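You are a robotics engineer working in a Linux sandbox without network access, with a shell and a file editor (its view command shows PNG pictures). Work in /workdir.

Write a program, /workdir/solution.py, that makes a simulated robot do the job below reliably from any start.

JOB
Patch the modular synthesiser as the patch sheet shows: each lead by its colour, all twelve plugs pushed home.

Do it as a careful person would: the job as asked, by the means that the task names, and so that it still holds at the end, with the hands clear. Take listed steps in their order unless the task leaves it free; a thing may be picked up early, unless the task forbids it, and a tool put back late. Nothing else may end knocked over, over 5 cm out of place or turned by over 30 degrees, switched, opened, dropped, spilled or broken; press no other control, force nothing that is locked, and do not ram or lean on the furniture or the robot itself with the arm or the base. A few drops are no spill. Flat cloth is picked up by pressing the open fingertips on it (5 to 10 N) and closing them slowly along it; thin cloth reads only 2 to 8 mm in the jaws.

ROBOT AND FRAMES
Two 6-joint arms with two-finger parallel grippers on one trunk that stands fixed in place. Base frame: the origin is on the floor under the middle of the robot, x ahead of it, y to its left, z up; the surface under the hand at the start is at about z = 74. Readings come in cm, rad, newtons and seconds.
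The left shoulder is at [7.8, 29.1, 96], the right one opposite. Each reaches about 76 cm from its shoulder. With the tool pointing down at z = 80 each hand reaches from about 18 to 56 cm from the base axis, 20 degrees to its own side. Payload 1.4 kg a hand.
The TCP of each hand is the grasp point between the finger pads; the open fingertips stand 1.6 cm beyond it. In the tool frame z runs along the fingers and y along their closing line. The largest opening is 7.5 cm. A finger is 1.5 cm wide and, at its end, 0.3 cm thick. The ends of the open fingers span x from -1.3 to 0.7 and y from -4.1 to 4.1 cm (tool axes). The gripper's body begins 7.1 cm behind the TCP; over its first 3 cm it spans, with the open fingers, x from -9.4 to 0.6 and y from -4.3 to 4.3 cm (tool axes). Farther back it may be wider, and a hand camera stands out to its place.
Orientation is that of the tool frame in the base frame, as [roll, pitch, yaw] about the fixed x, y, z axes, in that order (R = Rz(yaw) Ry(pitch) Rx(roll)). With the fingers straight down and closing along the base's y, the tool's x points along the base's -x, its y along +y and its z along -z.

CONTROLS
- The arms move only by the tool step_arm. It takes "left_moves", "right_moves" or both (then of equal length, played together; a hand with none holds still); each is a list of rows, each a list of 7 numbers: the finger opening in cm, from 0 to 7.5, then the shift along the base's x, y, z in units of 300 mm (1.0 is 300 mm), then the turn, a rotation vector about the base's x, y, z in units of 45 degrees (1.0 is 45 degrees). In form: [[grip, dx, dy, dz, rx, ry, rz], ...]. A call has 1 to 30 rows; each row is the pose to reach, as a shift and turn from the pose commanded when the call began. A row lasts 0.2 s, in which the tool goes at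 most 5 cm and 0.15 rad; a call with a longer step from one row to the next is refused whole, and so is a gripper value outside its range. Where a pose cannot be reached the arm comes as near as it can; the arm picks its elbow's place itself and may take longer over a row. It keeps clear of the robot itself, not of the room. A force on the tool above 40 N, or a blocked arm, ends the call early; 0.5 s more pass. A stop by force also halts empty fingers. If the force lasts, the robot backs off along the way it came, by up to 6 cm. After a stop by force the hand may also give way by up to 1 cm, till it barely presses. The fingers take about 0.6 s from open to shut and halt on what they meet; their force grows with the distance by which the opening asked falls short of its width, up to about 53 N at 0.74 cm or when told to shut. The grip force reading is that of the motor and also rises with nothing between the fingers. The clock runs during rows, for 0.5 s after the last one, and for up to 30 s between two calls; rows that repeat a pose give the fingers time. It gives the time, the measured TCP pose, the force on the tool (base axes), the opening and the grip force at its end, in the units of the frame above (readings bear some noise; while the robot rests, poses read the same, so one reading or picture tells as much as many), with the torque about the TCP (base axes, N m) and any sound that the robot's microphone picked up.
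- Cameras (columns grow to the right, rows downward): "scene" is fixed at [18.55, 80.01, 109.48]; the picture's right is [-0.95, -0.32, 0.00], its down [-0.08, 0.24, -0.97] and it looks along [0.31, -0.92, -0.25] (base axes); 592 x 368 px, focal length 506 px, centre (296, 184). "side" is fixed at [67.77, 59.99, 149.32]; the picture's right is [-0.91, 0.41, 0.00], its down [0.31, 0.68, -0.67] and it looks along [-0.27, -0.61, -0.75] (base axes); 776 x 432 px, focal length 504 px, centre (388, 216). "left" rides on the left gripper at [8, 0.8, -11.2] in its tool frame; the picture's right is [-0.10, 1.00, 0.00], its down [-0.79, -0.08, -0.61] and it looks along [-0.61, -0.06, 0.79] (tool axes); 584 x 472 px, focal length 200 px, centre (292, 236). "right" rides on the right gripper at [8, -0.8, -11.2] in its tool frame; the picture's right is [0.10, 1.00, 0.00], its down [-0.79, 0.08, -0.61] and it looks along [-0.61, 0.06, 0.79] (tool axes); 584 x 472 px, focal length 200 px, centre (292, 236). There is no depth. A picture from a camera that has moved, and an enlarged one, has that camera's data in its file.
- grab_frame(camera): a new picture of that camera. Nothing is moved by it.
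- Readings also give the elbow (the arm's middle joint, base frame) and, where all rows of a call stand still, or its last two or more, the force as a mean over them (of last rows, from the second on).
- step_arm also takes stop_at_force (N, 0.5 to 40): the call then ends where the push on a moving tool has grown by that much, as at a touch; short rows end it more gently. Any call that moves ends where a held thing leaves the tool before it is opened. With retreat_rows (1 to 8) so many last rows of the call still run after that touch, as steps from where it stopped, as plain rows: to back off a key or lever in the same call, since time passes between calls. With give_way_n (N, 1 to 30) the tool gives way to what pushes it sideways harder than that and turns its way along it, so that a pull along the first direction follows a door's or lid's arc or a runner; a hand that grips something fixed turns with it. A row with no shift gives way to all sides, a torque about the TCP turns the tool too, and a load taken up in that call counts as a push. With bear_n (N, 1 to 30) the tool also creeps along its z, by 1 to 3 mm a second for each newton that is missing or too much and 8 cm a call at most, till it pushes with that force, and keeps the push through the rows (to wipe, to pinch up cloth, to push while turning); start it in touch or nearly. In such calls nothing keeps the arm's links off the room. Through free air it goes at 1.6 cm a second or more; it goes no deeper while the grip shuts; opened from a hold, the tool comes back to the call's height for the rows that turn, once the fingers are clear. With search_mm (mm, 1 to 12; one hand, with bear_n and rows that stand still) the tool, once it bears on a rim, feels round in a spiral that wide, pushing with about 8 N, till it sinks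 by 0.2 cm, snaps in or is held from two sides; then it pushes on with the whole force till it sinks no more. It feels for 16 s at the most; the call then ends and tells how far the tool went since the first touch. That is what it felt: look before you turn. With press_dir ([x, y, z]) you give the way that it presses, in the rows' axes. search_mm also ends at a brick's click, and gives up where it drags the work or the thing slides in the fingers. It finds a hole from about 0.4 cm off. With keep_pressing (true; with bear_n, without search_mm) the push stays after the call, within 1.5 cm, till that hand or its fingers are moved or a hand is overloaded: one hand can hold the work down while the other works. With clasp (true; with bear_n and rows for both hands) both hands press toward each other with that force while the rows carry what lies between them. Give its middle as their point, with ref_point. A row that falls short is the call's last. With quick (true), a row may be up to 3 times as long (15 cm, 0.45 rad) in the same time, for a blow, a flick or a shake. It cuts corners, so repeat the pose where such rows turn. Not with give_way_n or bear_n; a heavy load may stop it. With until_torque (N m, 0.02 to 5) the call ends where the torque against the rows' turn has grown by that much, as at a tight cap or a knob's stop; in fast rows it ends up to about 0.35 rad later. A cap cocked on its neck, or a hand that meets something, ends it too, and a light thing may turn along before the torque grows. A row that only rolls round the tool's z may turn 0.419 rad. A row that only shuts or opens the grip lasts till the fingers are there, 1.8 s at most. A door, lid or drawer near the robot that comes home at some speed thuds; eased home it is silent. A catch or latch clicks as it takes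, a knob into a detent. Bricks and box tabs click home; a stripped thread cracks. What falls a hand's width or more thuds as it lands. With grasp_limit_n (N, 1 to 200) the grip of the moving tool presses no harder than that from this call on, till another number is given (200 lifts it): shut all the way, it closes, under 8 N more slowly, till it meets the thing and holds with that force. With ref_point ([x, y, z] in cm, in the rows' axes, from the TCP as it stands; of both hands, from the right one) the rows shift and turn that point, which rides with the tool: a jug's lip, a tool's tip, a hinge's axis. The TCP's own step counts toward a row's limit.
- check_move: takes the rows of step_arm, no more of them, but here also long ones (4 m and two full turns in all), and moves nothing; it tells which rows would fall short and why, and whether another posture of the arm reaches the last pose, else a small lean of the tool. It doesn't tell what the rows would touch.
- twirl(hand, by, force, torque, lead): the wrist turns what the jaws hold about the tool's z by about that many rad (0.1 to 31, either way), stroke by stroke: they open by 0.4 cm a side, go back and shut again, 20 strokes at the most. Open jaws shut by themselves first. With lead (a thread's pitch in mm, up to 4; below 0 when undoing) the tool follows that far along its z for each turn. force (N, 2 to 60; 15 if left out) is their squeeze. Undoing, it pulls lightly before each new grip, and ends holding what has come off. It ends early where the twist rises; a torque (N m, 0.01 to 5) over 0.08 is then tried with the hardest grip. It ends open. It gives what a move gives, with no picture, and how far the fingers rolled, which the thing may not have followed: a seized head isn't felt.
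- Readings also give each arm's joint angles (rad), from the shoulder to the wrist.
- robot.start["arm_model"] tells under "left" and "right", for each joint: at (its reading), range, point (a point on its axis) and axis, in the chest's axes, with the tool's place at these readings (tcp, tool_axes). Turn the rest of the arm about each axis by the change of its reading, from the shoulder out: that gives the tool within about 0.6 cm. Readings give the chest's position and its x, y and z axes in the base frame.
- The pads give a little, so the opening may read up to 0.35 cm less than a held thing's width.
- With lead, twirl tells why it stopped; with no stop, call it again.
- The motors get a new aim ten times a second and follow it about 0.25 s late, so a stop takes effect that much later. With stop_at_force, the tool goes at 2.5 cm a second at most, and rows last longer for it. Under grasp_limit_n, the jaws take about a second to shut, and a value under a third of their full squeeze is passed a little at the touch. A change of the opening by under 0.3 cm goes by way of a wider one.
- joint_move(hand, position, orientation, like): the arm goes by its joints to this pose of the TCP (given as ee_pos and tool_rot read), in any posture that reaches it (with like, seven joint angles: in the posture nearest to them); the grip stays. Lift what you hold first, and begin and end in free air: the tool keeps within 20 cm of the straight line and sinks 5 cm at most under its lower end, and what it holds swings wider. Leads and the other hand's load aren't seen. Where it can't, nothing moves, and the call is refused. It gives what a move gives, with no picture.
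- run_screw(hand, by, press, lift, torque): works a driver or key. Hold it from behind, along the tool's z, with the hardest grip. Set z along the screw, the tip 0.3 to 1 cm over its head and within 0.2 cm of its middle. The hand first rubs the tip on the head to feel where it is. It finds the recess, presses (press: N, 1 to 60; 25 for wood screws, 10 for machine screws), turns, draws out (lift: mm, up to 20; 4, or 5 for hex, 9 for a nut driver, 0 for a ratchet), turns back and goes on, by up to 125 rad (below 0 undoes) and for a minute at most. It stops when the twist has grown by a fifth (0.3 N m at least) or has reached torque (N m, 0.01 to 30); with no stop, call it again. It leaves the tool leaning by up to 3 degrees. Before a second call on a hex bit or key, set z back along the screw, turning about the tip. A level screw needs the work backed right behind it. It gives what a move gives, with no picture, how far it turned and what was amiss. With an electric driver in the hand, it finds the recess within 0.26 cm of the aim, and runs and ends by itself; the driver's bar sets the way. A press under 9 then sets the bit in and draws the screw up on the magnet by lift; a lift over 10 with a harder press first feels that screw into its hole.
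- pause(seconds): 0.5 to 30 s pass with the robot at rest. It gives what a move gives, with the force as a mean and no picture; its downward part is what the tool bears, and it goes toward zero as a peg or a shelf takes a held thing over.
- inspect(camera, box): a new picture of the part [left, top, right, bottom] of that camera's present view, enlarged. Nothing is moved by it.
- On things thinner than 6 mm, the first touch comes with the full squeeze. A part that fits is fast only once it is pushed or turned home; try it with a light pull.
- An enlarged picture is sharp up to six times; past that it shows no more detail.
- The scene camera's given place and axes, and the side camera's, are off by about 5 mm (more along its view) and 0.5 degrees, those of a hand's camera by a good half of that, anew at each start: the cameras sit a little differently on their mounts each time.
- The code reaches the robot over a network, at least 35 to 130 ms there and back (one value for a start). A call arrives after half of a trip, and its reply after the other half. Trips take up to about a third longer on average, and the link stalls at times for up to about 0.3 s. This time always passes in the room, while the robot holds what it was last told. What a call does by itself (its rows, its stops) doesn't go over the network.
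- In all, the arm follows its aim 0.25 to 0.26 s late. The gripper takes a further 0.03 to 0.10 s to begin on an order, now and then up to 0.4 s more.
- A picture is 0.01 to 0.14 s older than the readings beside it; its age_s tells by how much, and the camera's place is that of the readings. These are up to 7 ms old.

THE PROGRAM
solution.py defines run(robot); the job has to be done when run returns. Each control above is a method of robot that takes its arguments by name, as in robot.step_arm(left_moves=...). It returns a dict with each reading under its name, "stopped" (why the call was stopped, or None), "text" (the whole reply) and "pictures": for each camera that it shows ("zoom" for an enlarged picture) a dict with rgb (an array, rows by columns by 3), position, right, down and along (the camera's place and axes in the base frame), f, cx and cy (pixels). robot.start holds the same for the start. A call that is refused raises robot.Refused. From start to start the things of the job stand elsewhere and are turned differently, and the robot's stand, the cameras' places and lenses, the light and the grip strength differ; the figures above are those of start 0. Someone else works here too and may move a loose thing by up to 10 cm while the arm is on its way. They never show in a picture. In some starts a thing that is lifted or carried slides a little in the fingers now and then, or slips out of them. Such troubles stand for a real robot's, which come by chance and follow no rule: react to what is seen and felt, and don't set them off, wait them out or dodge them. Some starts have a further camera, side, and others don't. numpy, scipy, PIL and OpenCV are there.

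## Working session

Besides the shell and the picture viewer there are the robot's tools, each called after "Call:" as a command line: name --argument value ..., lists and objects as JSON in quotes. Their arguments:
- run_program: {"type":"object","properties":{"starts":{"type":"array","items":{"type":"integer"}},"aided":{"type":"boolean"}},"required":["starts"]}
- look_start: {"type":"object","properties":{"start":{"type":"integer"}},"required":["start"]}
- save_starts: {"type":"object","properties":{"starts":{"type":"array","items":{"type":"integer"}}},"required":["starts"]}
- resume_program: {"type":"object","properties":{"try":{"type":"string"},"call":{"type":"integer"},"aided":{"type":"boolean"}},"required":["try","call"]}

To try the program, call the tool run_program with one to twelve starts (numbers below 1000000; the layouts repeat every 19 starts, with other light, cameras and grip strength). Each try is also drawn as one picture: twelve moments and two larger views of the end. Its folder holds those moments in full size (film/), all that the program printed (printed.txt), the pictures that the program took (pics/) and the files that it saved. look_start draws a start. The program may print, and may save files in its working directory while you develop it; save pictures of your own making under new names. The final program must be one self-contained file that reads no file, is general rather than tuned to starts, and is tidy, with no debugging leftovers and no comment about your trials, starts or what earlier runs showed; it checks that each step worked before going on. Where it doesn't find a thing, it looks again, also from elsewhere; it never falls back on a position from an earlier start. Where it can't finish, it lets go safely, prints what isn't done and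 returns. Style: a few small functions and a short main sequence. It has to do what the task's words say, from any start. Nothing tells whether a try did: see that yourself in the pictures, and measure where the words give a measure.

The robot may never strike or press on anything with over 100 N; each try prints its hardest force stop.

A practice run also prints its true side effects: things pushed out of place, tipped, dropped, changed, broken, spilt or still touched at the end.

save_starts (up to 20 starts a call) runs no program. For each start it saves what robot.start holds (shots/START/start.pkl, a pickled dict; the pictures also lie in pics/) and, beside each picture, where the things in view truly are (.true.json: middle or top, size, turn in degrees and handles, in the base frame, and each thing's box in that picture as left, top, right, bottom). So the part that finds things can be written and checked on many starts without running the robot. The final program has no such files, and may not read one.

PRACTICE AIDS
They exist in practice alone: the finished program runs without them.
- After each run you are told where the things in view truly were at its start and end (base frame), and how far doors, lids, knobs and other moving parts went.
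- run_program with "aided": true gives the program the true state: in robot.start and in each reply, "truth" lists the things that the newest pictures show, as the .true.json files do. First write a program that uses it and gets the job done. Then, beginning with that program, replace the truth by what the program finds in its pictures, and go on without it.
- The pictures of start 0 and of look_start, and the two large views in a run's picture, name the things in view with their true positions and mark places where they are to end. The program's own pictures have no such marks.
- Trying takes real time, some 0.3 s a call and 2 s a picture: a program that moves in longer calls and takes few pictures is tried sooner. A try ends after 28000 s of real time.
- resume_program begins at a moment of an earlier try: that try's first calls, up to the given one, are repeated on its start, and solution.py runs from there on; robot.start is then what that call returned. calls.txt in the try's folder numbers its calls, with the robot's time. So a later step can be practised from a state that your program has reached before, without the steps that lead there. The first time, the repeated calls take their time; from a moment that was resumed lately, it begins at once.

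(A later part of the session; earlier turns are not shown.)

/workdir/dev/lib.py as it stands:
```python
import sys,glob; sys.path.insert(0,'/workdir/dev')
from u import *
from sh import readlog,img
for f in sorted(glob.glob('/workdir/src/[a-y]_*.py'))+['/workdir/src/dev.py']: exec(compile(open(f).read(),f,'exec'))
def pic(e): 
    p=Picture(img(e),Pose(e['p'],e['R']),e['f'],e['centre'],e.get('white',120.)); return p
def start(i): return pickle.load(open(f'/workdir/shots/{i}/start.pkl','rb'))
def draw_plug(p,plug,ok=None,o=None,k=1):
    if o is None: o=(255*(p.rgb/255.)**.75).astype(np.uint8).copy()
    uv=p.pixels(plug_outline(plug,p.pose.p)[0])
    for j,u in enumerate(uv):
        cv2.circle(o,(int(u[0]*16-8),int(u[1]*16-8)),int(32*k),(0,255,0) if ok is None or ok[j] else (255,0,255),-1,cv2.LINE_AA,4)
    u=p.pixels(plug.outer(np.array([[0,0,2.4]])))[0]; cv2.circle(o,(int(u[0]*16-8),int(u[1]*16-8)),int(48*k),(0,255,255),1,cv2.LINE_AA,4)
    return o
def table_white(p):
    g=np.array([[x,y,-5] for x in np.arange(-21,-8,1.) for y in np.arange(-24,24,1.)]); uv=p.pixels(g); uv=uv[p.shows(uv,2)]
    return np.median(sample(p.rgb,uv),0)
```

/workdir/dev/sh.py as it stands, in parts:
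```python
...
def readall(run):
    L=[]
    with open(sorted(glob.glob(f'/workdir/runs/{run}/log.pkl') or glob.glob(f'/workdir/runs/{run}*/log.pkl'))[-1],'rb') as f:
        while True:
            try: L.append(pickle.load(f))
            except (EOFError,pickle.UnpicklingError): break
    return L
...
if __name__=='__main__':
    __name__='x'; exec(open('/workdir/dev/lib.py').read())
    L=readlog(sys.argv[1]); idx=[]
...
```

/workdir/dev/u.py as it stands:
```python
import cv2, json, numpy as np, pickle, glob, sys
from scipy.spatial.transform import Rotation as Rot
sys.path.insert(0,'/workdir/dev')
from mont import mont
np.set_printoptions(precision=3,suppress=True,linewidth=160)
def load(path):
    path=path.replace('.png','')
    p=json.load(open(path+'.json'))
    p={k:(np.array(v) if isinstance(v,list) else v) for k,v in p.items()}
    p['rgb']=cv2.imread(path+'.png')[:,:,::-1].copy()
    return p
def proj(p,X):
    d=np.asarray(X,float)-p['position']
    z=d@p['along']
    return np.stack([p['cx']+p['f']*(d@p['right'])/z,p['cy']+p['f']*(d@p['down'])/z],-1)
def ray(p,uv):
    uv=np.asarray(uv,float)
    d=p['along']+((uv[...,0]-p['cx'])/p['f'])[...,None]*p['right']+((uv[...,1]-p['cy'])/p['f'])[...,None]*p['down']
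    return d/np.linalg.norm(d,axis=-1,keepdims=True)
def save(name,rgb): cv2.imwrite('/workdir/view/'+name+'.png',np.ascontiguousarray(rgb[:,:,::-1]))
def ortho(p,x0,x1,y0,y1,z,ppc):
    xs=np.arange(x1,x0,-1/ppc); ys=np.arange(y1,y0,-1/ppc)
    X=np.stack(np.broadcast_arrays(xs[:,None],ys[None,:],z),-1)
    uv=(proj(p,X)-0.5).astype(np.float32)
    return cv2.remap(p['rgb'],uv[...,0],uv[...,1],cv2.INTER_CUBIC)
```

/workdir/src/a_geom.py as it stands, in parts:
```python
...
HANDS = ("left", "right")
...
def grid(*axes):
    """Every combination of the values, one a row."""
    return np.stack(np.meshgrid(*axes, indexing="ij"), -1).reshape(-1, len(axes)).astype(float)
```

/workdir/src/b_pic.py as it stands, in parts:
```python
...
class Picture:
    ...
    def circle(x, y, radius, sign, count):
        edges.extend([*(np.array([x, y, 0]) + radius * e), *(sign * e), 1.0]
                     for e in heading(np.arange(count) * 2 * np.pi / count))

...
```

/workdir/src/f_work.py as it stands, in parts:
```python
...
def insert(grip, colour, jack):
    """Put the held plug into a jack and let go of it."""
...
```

```bash
cd /workdir; cat > dev/p.sh <<'E'
#!/bin/bash
# p.sh RUN [from to] : filtered print
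awk -v a=${2:-0} -v b=${3:-9999} '{t=$1+0; if ($1 ~ /^[0-9.]+$/) last=t; if (last>=a && last<=b) print}' runs/$1*/printed.txt | grep -v -e ' guess ' -e ' way cost' -e '  lag' $V | cut -c1-${W:-160}
E
chmod +x dev/p.sh; dev/p.sh 010_start0 0 60; python3 dev/sh.py 010_start0 0-29
```

```text
   4.6 pic 0 scene  real 7
   4.6 panel 420 504 210 236 doubt 6.5 [-0.36 -0.25  0.34] [-1.31  2.22  0.34]
   4.6 SYNTH [53.97  7.48 79.  ] 0.5660279600140072
   4.6 ===== orange 0
   4.6 survey left [-16.   0.  26.] ['9.2', '9.0'] [-17.5    1.97  32.76]
  10.3 pic 1 left  real 15
  10.3 panel 284 504 175 236 doubt 17.6 [1.84 4.22 1.97] [ 1.01 -0.5   0.47]
  10.3 pic 2 left  real 17
  10.3   fit orange 2 13 [10.29 -1.93  6.45] [ 0.75 -0.07 -0.66]
  10.3   fit orange 1 17 [10.47 -2.05  6.46] [ 0.68 -0.21 -0.7 ]
  10.3   flat? [ 0.7  -5.86] 701.4
  10.3 found orange [10.47 -2.05  6.46] [ 0.68 -0.21 -0.7 ]
  10.3 pic 3 left  real 18
  10.3   fit orange 0 2 [-27.58 -10.42  -4.65] [-0.78 -0.36 -0.51]
  10.3   fit orange 0 0 [-23.77  -7.54   6.86] [-0.71  0.71  0.  ]
  10.3   choice 7.0 l phi47 tilt-36 skew0 e0.75 aside0.00 gap0.92 fault0.00 m5.8 AMP IN [10.47 -2.05  6.46]
  10.3   choice 6.9 l phi47 tilt36 skew0 e0.75 aside0.00 gap1.03 fault0.00 m5.7 FILTER OUT [10.47 -2.05  6.46]
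  10.3   choice 6.0 r phi29 tilt-1 skew0 e0.75 aside-0.00 gap0.80 fault0.00 m6.0 FILTER OUT [10.47 -2.05  6.46]
  15.6 pic 4 left  real 24
  15.6 panel 125 319 70 125 doubt 9.5 [ 0.56  0.04 -0.98] [ 0.49 -0.38 -0.59]
  15.6 pic 5 left  real 26
  15.6   fit orange 0 0 [10.47 -2.05  6.46] [ 0.68 -0.21 -0.7 ]
orange: the orange plug isn't where it was seen
  15.6 pic 6 side trouble real 27
  15.6 pic 7 scene  real 30
  15.6 panel 385 504 198 236 doubt 6.5 [-0.36 -0.23 -0.4 ] [-0.5   2.65  0.33]
  15.6 ===== orange 0
  15.6 survey left [-16.33  -0.23  25.87] ['9.0', '9.0'] [-22.37   0.83  29.37]
  21.4 pic 8 left  real 34
  21.4 panel 294 504 194 236 doubt 1.4 [ 0.33 -0.04  0.27] [-0.05 -0.48 -0.14]
  21.4 pic 9 left  real 36
  21.4   fit orange 3 7 [ 8.67 -2.44  5.73] [ 0.67 -0.34 -0.66]
  21.4   fit orange 2 11 [ 8.06 -2.41  6.16] [ 0.72 -0.32 -0.62]
  21.4 pic 10 left  real 37
  21.4   fit orange 1 8 [-24.24   1.89   4.81] [-0.06 -0.62 -0.78]
  21.4   fit orange 1 7 [-24.68  -1.35  -2.84] [ 0.02  0.45 -0.89]
  21.4 pic 11 left  real 38
  21.4   fit orange 0 10 [-24.52   0.79   0.45] [-0.03  0.82 -0.57]
  21.4   fit orange 1 7 [-24.87  -3.93  -4.77] [ 0.02 -0.69 -0.73]
  21.4 survey left [ -1.7  -15.02  26.36] ['10.6', '11.1'] [ -5.69 -16.87  32.01]
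  26.9 pic 12 left  real 44
  26.9 panel 371 486 187 203 doubt 2.5 [ 0.05  0.22 -0.69] [-0.7  -0.11 -0.13]
  26.9 pic 13 left  real 47
  26.9   fit orange 2 7 [  8.29 -18.31   1.84] [ 0.37 -0.58 -0.72]
  26.9   fit orange 2 10 [  8.05 -18.26   2.03] [ 0.31 -0.57 -0.76]
  26.9 pic 14 left  real 48
  26.9   fit orange 1 17 [11.14 -8.06  8.94] [ 0.63  0.11 -0.77]
  26.9   fit orange 2 12 [11.68 -7.76  8.25] [ 0.65  0.12 -0.75]
  26.9   flat? [ 0.77 -8.34] 974.9
  26.9 found orange [11.14 -8.06  8.94] [ 0.63  0.11 -0.77]
  26.9 pic 15 left  real 49
  26.9   fit orange 3 12 [ 9.48  5.47 -1.47] [ 0.16  0.95 -0.28]
  26.9   fit orange 3 9 [5.95 0.5  5.9 ] [ 0.27  0.78 -0.57]
  26.9 pic 16 left  real 51
  26.9   fit orange 3 16 [ 11.98 -18.88  -5.83] [ 0.03 -1.   -0.01]
  26.9   fit orange 0 8 [ 11.25 -15.19  -3.74] [ 0.38  0.43 -0.82]
  26.9   choice 7.6 l phi44 tilt0 skew0 e0.75 aside-0.00 gap1.03 fault0.00 m6.4 AMP IN [11.14 -8.06  8.94]
  26.9   choice 7.6 l phi44 tilt0 skew0 e0.75 aside0.00 gap1.11 fault0.00 m6.4 FILTER OUT [11.14 -8.06  8.94]
  26.9   choice 6.3 r phi40 tilt0 skew0 e0.75 aside0.00 gap2.01 fault0.00 m6.3 AMP IN [11.14 -8.06  8.94]
  32.2 pic 17 left  real 55
  32.2 panel 11 54 23 73 doubt 6.5 [0.11 0.14 0.78] [ 0.02  0.05 -0.14]
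  32.2 UNLOCATED
  32.2 pic 18 left  real 56
  32.2   fit orange 0 0 [11.14 -8.06  8.94] [ 0.63  0.11 -0.77]
orange: the orange plug isn't where it was seen
  32.2 pic 19 side trouble real 57
  32.2 pic 20 scene  real 59
  32.2 panel 69 414 21 208 doubt 7.5 [ 2.31 -1.16  0.79] [-0.8  -0.14 -3.85]
  32.2 pic 21 scene  real 61
  32.2 panel 384 504 196 236 doubt 6.5 [-0.34 -0.24  2.24] [-3.16  1.14  0.38]
  32.2 ===== orange 0
  32.2 survey left [-13.05  -0.76  24.4 ] ['9.0', '9.1'] [-16.94   2.79  23.38]
  39.3 pic 22 left  real 67
  39.3 panel 227 504 156 236 doubt 2.0 [ 0.03 -1.21  0.2 ] [ 0.21 -0.38  0.31]
  39.3 pic 23 left  real 69
  39.3   fit orange 0 5 [-27.98  -7.73  -5.33] [-0.85 -0.24 -0.46]
  39.3   fit orange 0 4 [-27.63  -7.74  -4.72] [-0.81 -0.16 -0.56]
  39.3 pic 24 left  real 70
  39.3   fit orange 0 0 [-23.27 -15.21   6.75] [-0.26  0.46 -0.85]
  39.3   fit orange 0 2 [-24.59 -34.3   -1.71] [-0.58 -0.73 -0.37]
  39.3 pic 25 left  real 72
  39.3   fit orange 0 6 [-26.04  -6.63  -1.71] [-0.99 -0.08 -0.08]
  39.3   fit orange 0 9 [-23.14  -6.45   0.76] [-0.21  0.46 -0.86]
  39.3 pic 26 left  real 73
  39.3   fit orange 0 0 [-9.87 21.35  6.44] [-0.86  0.   -0.51]
  39.3   fit orange 0 0 [-1.93 36.25 -4.71] [ 0.43  0.74 -0.51]
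  39.3 survey left [10.32  4.69 23.88] ['8.6', '5.3'] [ 9.54 11.64 23.1 ]
  46.5 pic 27 left  real 77
  46.5 panel 255 498 161 236 doubt 1.8 [ 0.89 -0.52  0.44] [-0.61  0.02 -0.15]
  46.5 pic 28 left  real 78
  46.5   fit orange 1 21 [10.9   7.35 -5.73] [ 0.02  0.86 -0.51]
  46.5   fit orange 2 14 [10.78  7.81 -2.6 ] [ 0.06  0.54 -0.84]
  46.5   flat? [0.51 1.33] 31.1
  46.5 found orange [10.9   7.35 -5.73] [ 0.02  0.86 -0.51]
  46.5 pic 29 left  real 79
  46.5   fit orange 2 6 [17.33  0.22  3.51] [ 0.38 -0.66 -0.64]
  46.5   fit orange 0 0 [16.13  1.96  6.4 ] [ 0.36 -0.46 -0.81]
  46.5 pic 30 left  real 80
  46.5   fit orange 5 24 [ 11.35 -19.59  -5.26] [ 0.02 -1.    0.01]
  46.5   fit orange 0 5 [ 10.82 -12.51   0.95] [-0.01 -0.94 -0.35]
  46.5   flat? [-0.01  0.86] 2.5
  46.5 found orange [ 11.29 -18.65  -4.45] [ 0.02 -1.   -0.01]
  46.5   choice -3.4 r phi136 tilt-18 skew1 e0.67 aside0.19 gap-0.33 fault0.35 m-1.6 None [ 11.29 -18.65  -4.45]
  46.5 survey right [-14.    -9.33  24.  ] ['11.3'] [-15.21  -9.36  24.89]
  58.9 pic 31 right  real 89
  58.9 panel 351 504 222 236 doubt 27.6 [-0.55 -6.12  4.23] [-1.28 -0.65 -0.49]
```

View /workdir/view/a.png

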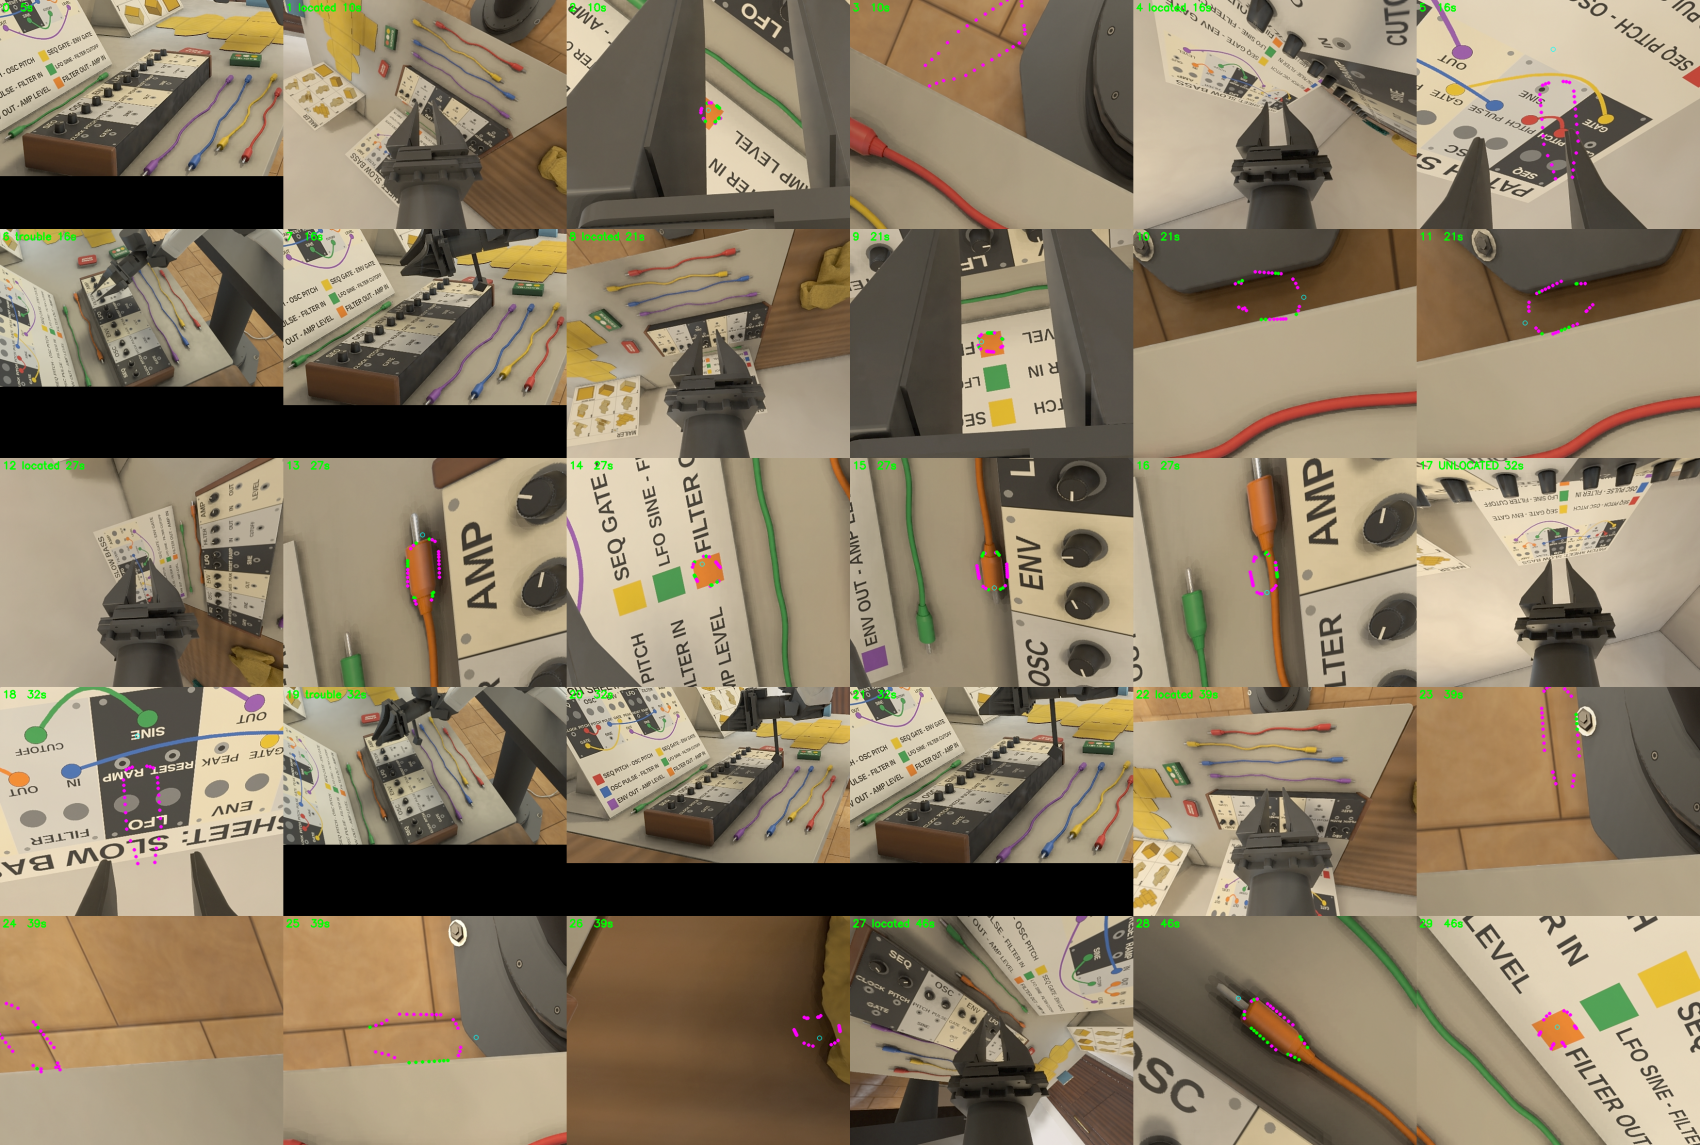

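```bash
cd /workdir; V="-e fit -e flat" dev/p.sh 010_start0 58 112 | grep -v ' pic '; python3 dev/sh.py 010_start0 31-60
```

```text
  58.9 panel 351 504 222 236 doubt 27.6 [-0.55 -6.12  4.23] [-1.28 -0.65 -0.49]
  63.3 panel 135 504 170 236 doubt 3.9 [ 0.98 -2.06 -0.72] [-1.18 -0.95  0.21]
orange: the orange plug isn't where it was seen
  63.3 panel 423 504 210 236 doubt 6.5 [-0.35 -0.25  0.39] [-1.33  2.22  0.34]
  63.3 ===== orange 0
  63.3 survey right [-13.68 -21.71  25.46] ['8.8', '10.2'] [-14.28 -20.94  30.62]
  69.0 panel 358 479 184 193 doubt 6.2 [-0.77 -0.06 -0.47] [-0.09 -0.4  -0.28]
  69.0 survey right [ 3.99 -1.82 25.63] ['10.5', '9.2'] [ 3.04 -8.1  22.76]
  73.1 panel 85 504 95 236 doubt 2.0 [ 1.84 -0.65  0.06] [-0.78  0.7   0.53]
  73.1 UNLOCATED
  73.1 panel 410 504 187 236 doubt 6.5 [-0.37 -0.22  0.18] [-1.04  2.28  0.31]
  73.1 survey right [ 3.19 -1.27 25.63] ['10.7', '8.8'] [  4.16 -11.    27.48]
  76.0 panel 295 486 179 198 doubt 1.9 [0.16 0.28 0.34] [ 0.06  0.76 -0.36]
  76.0 found orange [10.87  7.66 -4.48] [-0.02  1.   -0.01]
  76.0   choice -1.2 l phi121 tilt9 skew0 e0.32 aside-0.59 gap0.02 fault0.00 m0.6 None [10.87  7.66 -4.48]
  76.0   choice -8.6 r phi-42 tilt-2 skew-11 e0.39 aside0.23 gap0.25 fault0.88 m-8.0 None [10.87  7.66 -4.48]
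  89.6 panel 42 428 44 224 doubt 1.6 [ 1.28 -2.55 -0.26] [-0.57 -0.29  0.52]
  89.6 UNLOCATED
orange: the orange plug isn't where it was seen
  89.6 panel 423 504 201 236 doubt 6.5 [-0.36 -0.24  0.28] [-1.22  2.21  0.32]
  89.6 ===== green 0
  89.6 survey left [-16.   0.  26.] ['9.4', '8.9'] [-16.92   0.63  27.35]
  95.8 panel 320 480 173 215 doubt 2.6 [ 0.11 -0.75  0.64] [-0.12 -0.2   0.21]
  95.8 survey left [ 2.  0. 26.] ['10.9', '10.0'] [ 1.09 -1.3  23.03]
  99.9 panel 244 504 159 236 doubt 1.7 [ 0.15 -0.19 -0.05] [-0.31  0.23 -0.27]
  99.9 found green [16.3  13.93 -4.49] [ 0.01  1.   -0.01] | err [-0.07 -0.63 -0.09] tilt 89/90
  99.9 found green [ 16.04 -14.31  -4.5 ] [-0.02 -1.   -0.01] | err [-0.05 -0.47 -0.1 ] tilt 90/90
  99.9   choice 2.2 l phi130 tilt9 skew23 e0.35 aside-0.03 gap0.89 fault0.00 m2.8 None [16.3  13.93 -4.49]
  99.9   choice -2.9 l phi-35 tilt35 skew-2 e0.32 aside-0.10 gap0.01 fault0.33 m-2.3 None [ 16.04 -14.31  -4.5 ]
  99.9   choice -3.8 r phi142 tilt-32 skew-4 e0.13 aside0.13 gap-0.08 fault0.17 m-2.0 None [ 16.04 -14.31  -4.5 ]
 106.1 panel 77 428 35 213 doubt 1.7 [-0.29 -0.76  0.7 ] [-0.06  0.73 -0.39]
 106.1 UNLOCATED
 106.1 close green [15.99 13.44 -5.81] [0.01 1.   0.  ] | err [-0.38 -1.11 -1.41] tilt 90/90
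green: the green plug can't be gripped where it lies
 106.1 panel 424 504 213 236 doubt 6.5 [-0.35 -0.24  0.32] [-1.26  2.2   0.34]
 106.1 ===== green 0
 106.1 survey left [-17.25  -3.54  25.14] ['9.5', '9.2'] [-23.34  -0.83  30.04]
```

View /workdir/view/a.png

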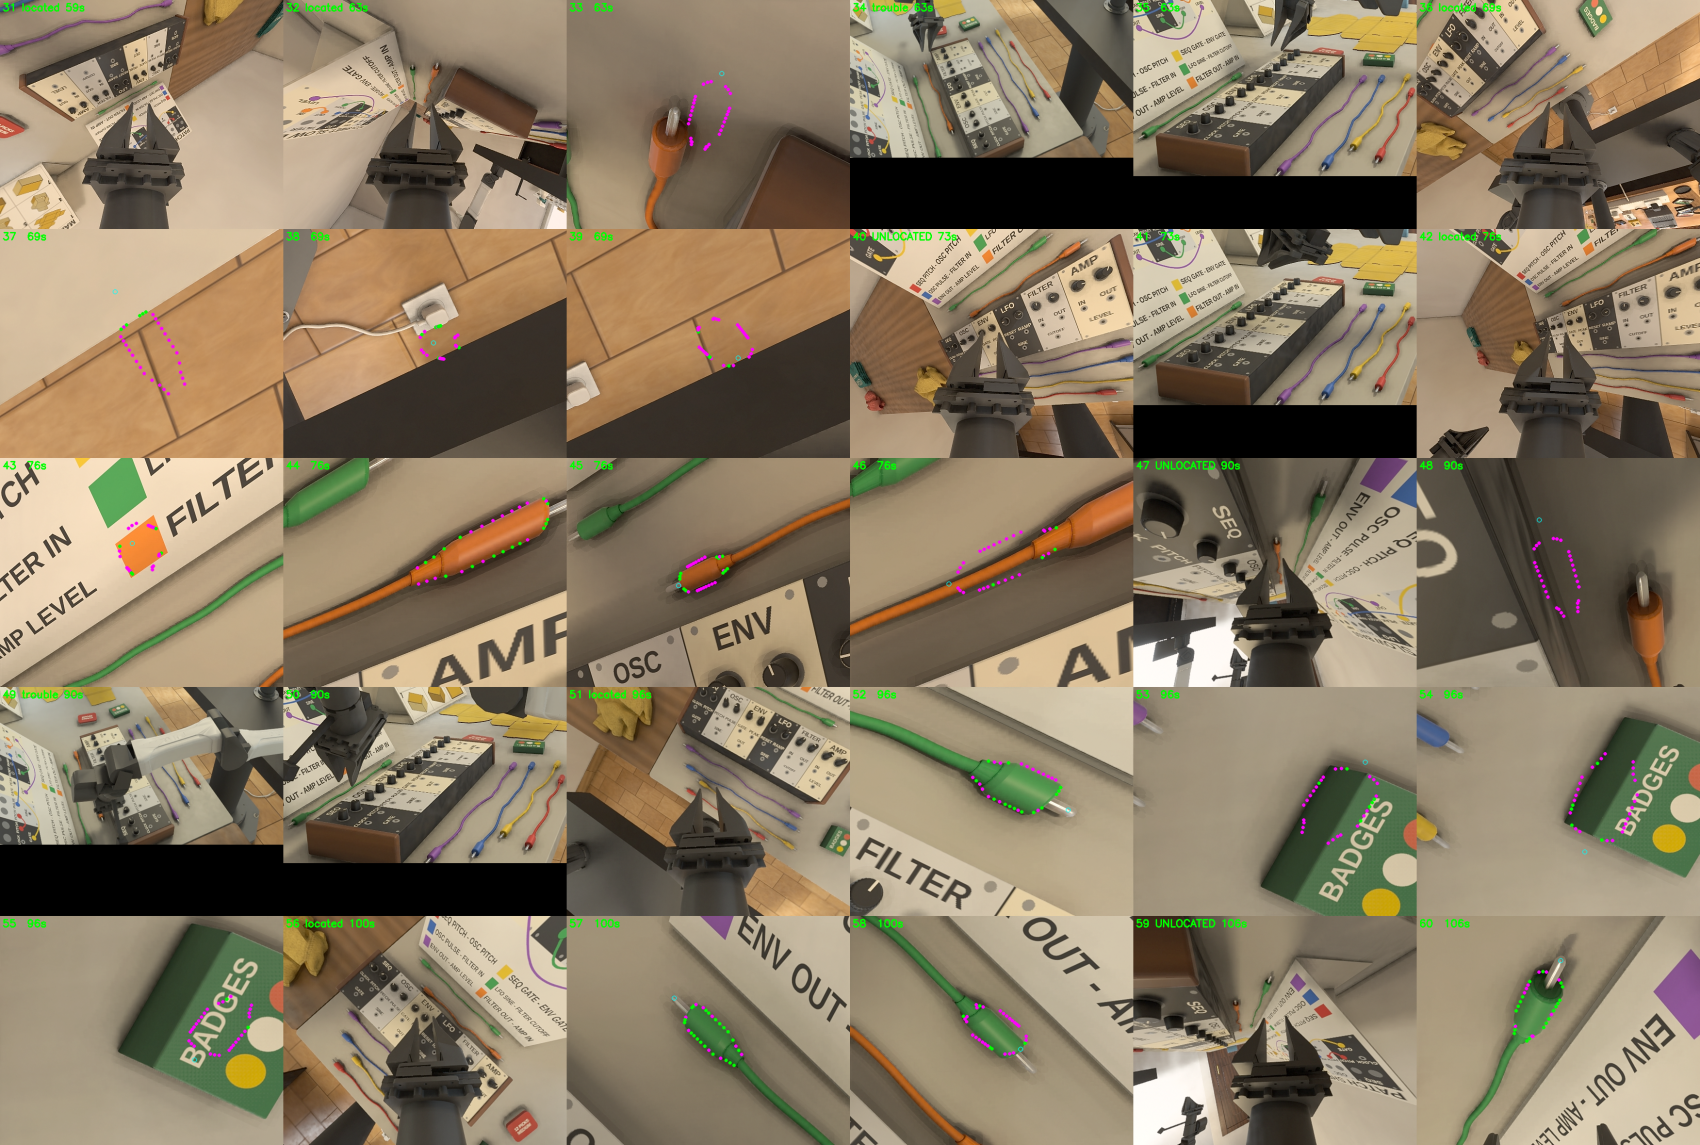

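```bash
cd /workdir; V="-e flat" dev/p.sh 010_start2 0 64 | grep -v ' pic '; python3 dev/sh.py 010_start2 3-32
```

```text
   6.0 panel 454 504 215 236 doubt 6.6 [ 0.28 -0.13  0.08] [ 0.34 -0.49 -0.46]
   6.0 SYNTH [47.25 36.55 79.  ] 41.29682858776215
   6.0 ===== orange 0
   6.0 survey left [-16.   0.  26.] ['10.0', '7.3'] [-15.09   0.67  30.27]
  10.2 panel 286 504 186 236 doubt 18.5 [ 0.83 -1.1   1.55] [-0.78 -1.43 -0.12]
  10.2   fit orange 0 3 [ 1.18 22.3  -1.12] [ 1.   -0.06 -0.05]
  10.2   fit orange 2 7 [-4.27 22.63 -1.46] [-0.99 -0.11 -0.03]
  10.2   fit orange 6 13 [10.35 -9.18 -1.34] [ 0.43 -0.79 -0.44]
  10.2   fit orange 3 14 [10.25 -9.1  -1.14] [ 0.45 -0.78 -0.43]
  10.2   fit orange 2 7 [-5.61 19.63  2.35] [-1.   -0.01  0.01]
  10.2   fit orange 0 5 [-1.55 22.66 -1.46] [ 0.67  0.36 -0.65]
  10.2   fit orange 1 4 [-4.59 20.1   2.23] [-1.   -0.01  0.04]
  10.2   fit orange 1 4 [ 1.83 22.09 -0.7 ] [ 0.72  0.33 -0.61]
  10.2 survey left [ 2.  0. 26.] ['11.4', '-inf'] [ 3.61  2.01 28.35]
  14.9 panel 272 336 150 160 doubt 4.8 [ 0.13  0.3  -0.12] [-0.33  0.03 -0.3 ]
  14.9   fit orange 2 17 [14.69 -0.73 10.03] [ 0.45 -0.14 -0.88]
  14.9   fit orange 4 20 [14.68 -0.72 10.06] [ 0.46 -0.13 -0.88]
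  14.9   fit orange 3 6 [ 9.56 13.51  1.63] [ 0.1   0.8  -0.59]
  14.9   fit orange 4 8 [ 8.67 11.87  5.37] [ 0.14  0.68 -0.72]
  14.9   fit orange 5 15 [12.16 -9.22 -2.32] [ 0.19 -0.87 -0.45]
  14.9   fit orange 6 19 [ 12.88 -10.21  -4.93] [ 0.14 -0.96 -0.25]
  14.9 found orange [12.74 -9.97 -4.45] [ 0.15 -0.99 -0.01]
  14.9   fit orange 0 6 [ 1.13 24.41 -3.92] [-0.24  0.47 -0.85]
  14.9   fit orange 0 2 [ 1.49 20.54  1.57] [-0.2   0.53 -0.82]
  14.9   choice 3.8 l phi-48 tilt0 skew-1 e0.54 aside-0.03 gap0.88 fault0.00 m4.4 None [12.74 -9.97 -4.45]
  21.4 panel 119 206 109 135 doubt 5.1 [0.46 0.01 0.35] [-0.52  0.    0.17]
  21.4   fit orange 5 24 [ 12.82 -10.23  -4.5 ] [ 0.07 -1.   -0.03]
  21.4   fit orange 6 24 [ 12.82 -10.23  -4.5 ] [ 0.07 -1.   -0.02]
  21.4 close orange [ 12.82 -10.2   -4.49] [ 0.07 -1.   -0.01]
  23.9 settle [-0.07 -0.07  0.11] [-0.18  0.03  0.02]
  24.6 settle [-0.04 -0.02 -0.11] [ 0.07 -0.04 -0.01]
  25.6 width 1.01
  27.1 place [-2.3 20.   0.6] [0. 1. 0.] 2.7
  39.5 settle [ 0.15 -0.08 -0.29] [-0.2  -0.38  0.1 ]
  41.8 ===== orange 0
  41.8 survey left [-16.   0.  26.] ['9.7', '7.1'] [-15.93  -0.16  26.32]
  45.8 panel 251 504 122 236 doubt 1.3 [-0.19 -0.1   0.04] [ 0.18 -0.02 -0.08]
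  45.8   fit orange 3 11 [-5.4  20.09  1.51] [-1.   -0.04  0.05]
  45.8   fit orange 0 6 [-5.69 14.49  7.45] [ 0.34  0.88 -0.33]
  45.8   fit orange 3 11 [-8.81 -4.4   0.6 ] [ 0.27 -0.46 -0.85]
  45.8   fit orange 2 10 [-8.5  -4.52 -0.29] [ 0.29 -0.49 -0.82]
  45.8   fit orange 3 12 [-5.39 20.14  1.47] [-1.   -0.06  0.07]
  45.8   fit orange 3 10 [-2.8  25.95 -5.17] [-0.69  0.42 -0.58]
  45.8   fit orange 3 18 [-1.9  20.12 -0.02] [0.15 0.99 0.01]
  45.8   fit orange 0 7 [-3.04 16.32 -1.35] [-0.54 -0.84  0.04]
  45.8 found orange [-2.2  19.67  0.55] [ 0.17  0.99 -0.01]
  45.8   choice 7.1 l phi60 tilt0 skew0 e0.55 aside-0.00 gap0.86 fault0.00 m5.9 FILTER OUT [-2.2  19.67  0.55]
  45.8   choice 7.1 l phi61 tilt0 skew0 e0.55 aside-0.02 gap0.93 fault0.00 m5.9 AMP IN [-2.2  19.67  0.55]
  52.0 panel 172 414 92 174 doubt 2.9 [-0.45  0.55 -0.18] [-0.2  -0.09 -0.18]
  52.0   fit orange 5 21 [-2.24 19.63  0.48] [ 0.14  0.95 -0.27]
  52.0   fit orange 1 22 [-2.23 19.69  0.54] [0.16 0.99 0.01]
  52.0 close orange [-2.23 19.69  0.58] [0.16 0.99 0.  ]
  54.7 settle [-0.03  0.01 -0.02] [ 0.06  0.09 -0.02]
  55.8 settle [0.08 0.04 0.03] [-0.21 -0.26  0.31]
  56.8 width 1.07
  62.4 panel 187 330 100 183 doubt 3.8 [ 0.36  0.04 -0.08] [0.15 0.15 0.09]
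  62.4   fit orange 6 10 [  0.06 -12.05   5.32] [ 0.01  0.03 -1.  ]
  62.4 in hand orange [  0.06 -12.05   5.32] [ 0.01  0.03 -1.  ]
```

View /workdir/view/a.png

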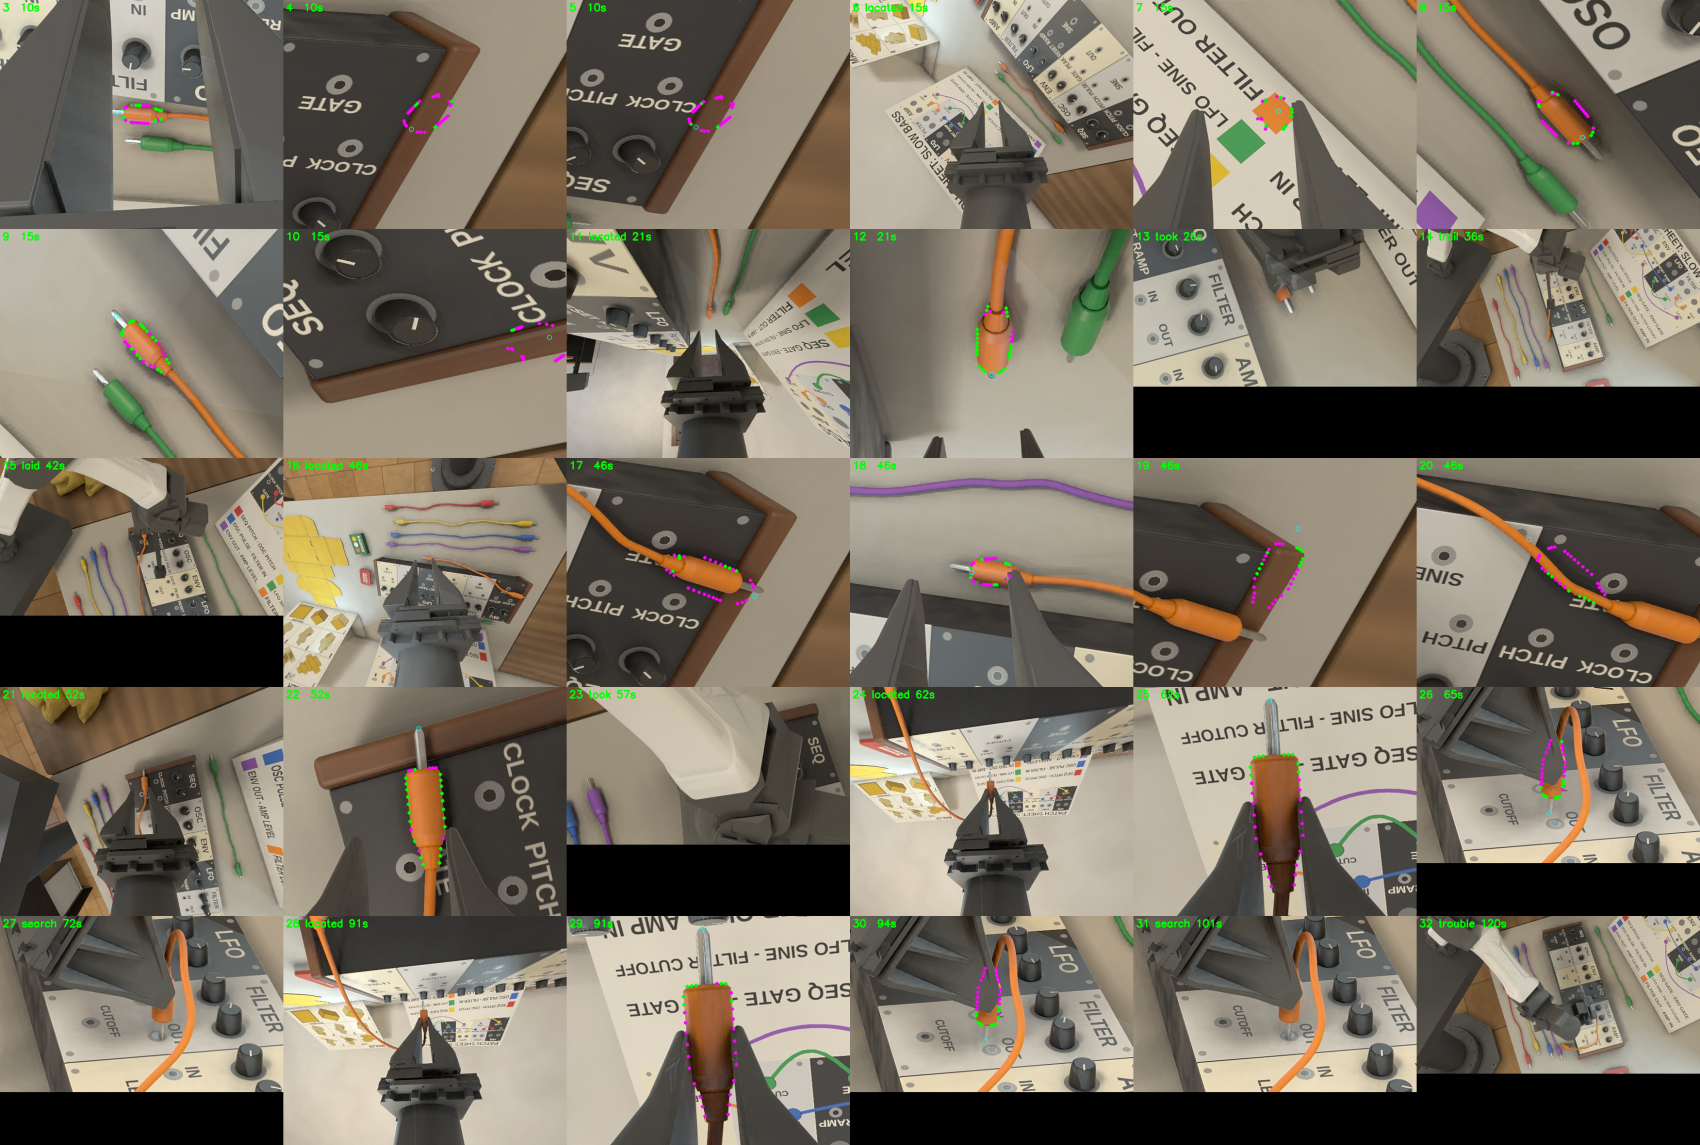

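```bash
cd /workdir; python3 dev/sh.py 010_start2 26 27 30 31; python3 - <<'E'
import sys; sys.path.insert(0,'dev')
from sh import *
for e in readall('010_start2'):
    if e['kind']=='move' and 64<e['clock']<120: print(round(e['clock'],1),e['n'],(e['aim']-e['q']).round(3),e['F'],e['width'],e['text'][:200])
E
grep -n -i -A3 "search" runs/010_start2/calls.txt | head; ls runs/010_start2
```

```text
64.6 1 [ 0.005  0.011 -0.014 -0.002 -0.007  0.003] [-2.1, -0.2, 0.2] 1.07 
65.5 1 [ 0.003  0.011  0.011 -0.004  0.007  0.007] [0.5, -1.8, 0.7] 1.07 
66.2 1 [-0.002 -0.014  0.003  0.009  0.006  0.003] [1.0, -0.4, -0.1] 1.07 
67.0 1 [ 0.004 -0.015 -0.007  0.007  0.003 -0.007] [0.1, 0.0, -0.8] 1.07 
69.3 9 [ 0.002  0.015  0.014 -0.004 -0.009  0.003] [-0.1, -0.1, 1.9] 1.07 
70.3 2 [ 0.     0.033  0.018  0.063 -0.037 -0.001] [0.1, 0.2, 4.2] 1.07 
71.3 2 [ 0.001  0.045  0.03   0.082 -0.05   0.003] [-1.8, 0.8, 7.5] 1.07 
72.0 1 [ 0.002  0.046  0.027  0.086 -0.054  0.001] [-1.1, 1.0, 7.7] 1.07 
88.8 2 [ 0.007  0.037  0.006  0.147 -0.08  -0.013] [-1.3, -1.0, 9.9] 1.06 
90.4 5 [ 0.009 -0.022 -0.04   0.052 -0.013  0.005] [-0.1, -0.7, -1.0] 1.06 
91.2 1 [ 0.007 -0.022 -0.037  0.046  0.002  0.012] [1.4, -1.0, -0.8] 1.06 
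92.8 3 [ 0.01   0.006 -0.018  0.004 -0.015 -0.001] [-0.2, 0.3, 0.7] 1.06 
93.6 1 [ 0.008 -0.017 -0.013 -0.009 -0.009  0.01 ] [1.1, -1.3, -1.3] 1.06 
94.7 2 [ 0.01   0.007  0.005 -0.002 -0.011  0.01 ] [0.9, -0.7, 0.8] 1.06 
95.7 2 [ 0.009 -0.016 -0.019  0.013 -0.009  0.008] [-0.1, -0.1, -0.4] 1.06 
96.4 1 [ 0.01  -0.017 -0.017  0.01  -0.011  0.01 ] [0.1, -0.4, -0.7] 1.06 
98.2 6 [ 0.009  0.015 -0.012 -0.007 -0.01   0.008] [-2.6, -1.4, 3.0] 1.06 
99.4 3 [ 0.006  0.033  0.018  0.059 -0.039 -0.002] [-0.7, 0.6, 8.7] 1.06 
100.4 2 [-0.     0.046  0.027  0.08  -0.052  0.001] [-1.0, -0.3, 8.7] 1.06 
101.2 1 [ 0.001  0.045  0.028  0.083 -0.057  0.   ] [1.6, 0.4, 7.8] 1.06 
118.0 2 [-0.007  0.048  0.013  0.117 -0.047 -0.028] [-2.2, -0.6, 9.0] 1.06 
119.5 5 [-0.007 -0.017 -0.029  0.032  0.009 -0.023] [0.9, -0.8, -2.5] 1.06 
calls.txt
film
film.png
log.pkl
pics
printed.txt
solution.py
```

View /workdir/view/a.png

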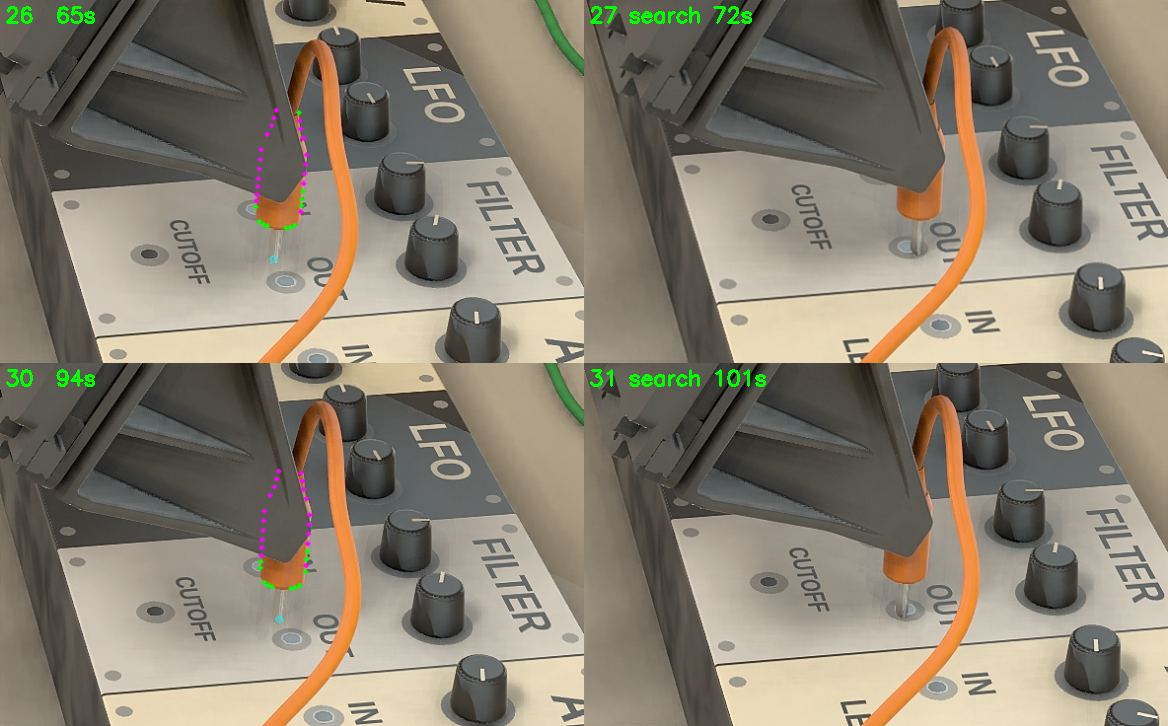

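```bash
cd /workdir; cat > dev/t20.py <<'E'
exec(open('/workdir/dev/lib.py').read())
from sh import readall
import matplotlib; matplotlib.use('Agg'); import matplotlib.pyplot as plt
fig,ax=plt.subplots(2,3,figsize=(17,10))
for r,c in zip(sys.argv[1:],'rgbkcm'):
    M=[e for e in readall(r) if e['kind']=='move']
    for h,mk in (('left','o'),('right','x')):
        m=[e for e in M if e['hand']==h]
        if len(m)<3: continue
        q=np.array([e['q'] for e in m]); a=np.array([e['aim'] for e in m]); dq=np.diff(q,axis=0); lag=(a-q)[1:]
        for j in range(6): ax.flat[j].plot(np.arcsinh(dq[:,j]/.002),lag[:,j],c+mk,ms=4); ax.flat[j].set_ylim(-.05,.05); ax.flat[j].grid(True)
plt.tight_layout(); plt.savefig('view/a.png',dpi=90)
E
python3 dev/t20.py 010_start0 010_start2 010_start5 010_start9
```

```text
Traceback (most recent call last):
  File "/workdir/dev/t20.py", line 3, in <module>
    import matplotlib; matplotlib.use('Agg'); import matplotlib.pyplot as plt
    ^^^^^^^^^^^^^^^^^
ModuleNotFoundError: No module named 'matplotlib'
```

```bash
cd /workdir; cat > dev/plot.py <<'E'
import numpy as np, cv2
COL=[(220,0,0),(0,160,0),(0,0,255),(0,0,0),(0,170,170),(200,0,200),(200,130,0),(120,120,120)]
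class Plot:
    def __init__(s,xl,yl,title='',w=560,h=400,xt=None,yt=None):
        s.im=np.full((h,w,3),255,np.uint8); s.xl,s.yl,s.w,s.h=xl,yl,w,h
        for x in (np.linspace(*xl,9) if xt is None else xt): cv2.line(s.im,s.P(x,yl[0]),s.P(x,yl[1]),(215,)*3); cv2.putText(s.im,'%.3g'%x,(s.P(x,0)[0]+1,h-4),0,.38,(90,)*3)
        for y in (np.linspace(*yl,11) if yt is None else yt): cv2.line(s.im,s.P(xl[0],y),s.P(xl[1],y),(215,)*3); cv2.putText(s.im,'%.3g'%round(y,9),(1,s.P(0,y)[1]-2),0,.38,(90,)*3)
        cv2.putText(s.im,title,(60,16),0,.5,(0,0,0))
    def P(s,x,y): return int(np.clip((x-s.xl[0])/(s.xl[1]-s.xl[0]),0,1)*(s.w-1)),int(np.clip((s.yl[1]-y)/(s.yl[1]-s.yl[0]),0,1)*(s.h-1))
    def dots(s,x,y,c=0,fill=True):
        for a,b in zip(x,y): cv2.circle(s.im,s.P(a,b),3,COL[c%8],-1 if fill else 1,cv2.LINE_AA)
    def line(s,x,y,c=0):
        cv2.polylines(s.im,[np.int32([s.P(a,b) for a,b in zip(x,y)])],False,COL[c%8],1,cv2.LINE_AA)
def show(ps,cols=3):
    ims=[p.im for p in ps]; ims+=[ims[0]*0+255]*(-len(ims)%cols)
    cv2.imwrite('/workdir/view/a.png',np.vstack([np.hstack(ims[i:i+cols]) for i in range(0,len(ims),cols)])[:,:,::-1])
E
cat > dev/t20.py <<'E'
exec(open('/workdir/dev/lib.py').read())
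from sh import readall
from plot import *
ps=[Plot((-8,8),(-.05,.05),'joint %d lag vs asinh(dq/.002)'%j) for j in range(6)]
for c,r in enumerate(sys.argv[1:]):
    M=[e for e in readall(r) if e['kind']=='move']
    for h in HANDS:
        m=[e for e in M if e['hand']==h]
        if len(m)<3: continue
        q=np.array([e['q'] for e in m]); a=np.array([e['aim'] for e in m]); dq=np.diff(q,axis=0); lag=(a-q)[1:]
        for j in range(6): ps[j].dots(np.arcsinh(dq[:,j]/.002),lag[:,j],c,h=='left')
show(ps)
E
python3 dev/t20.py 010_start0 010_start2 010_start5 010_start9
```

```text
(no output)
```

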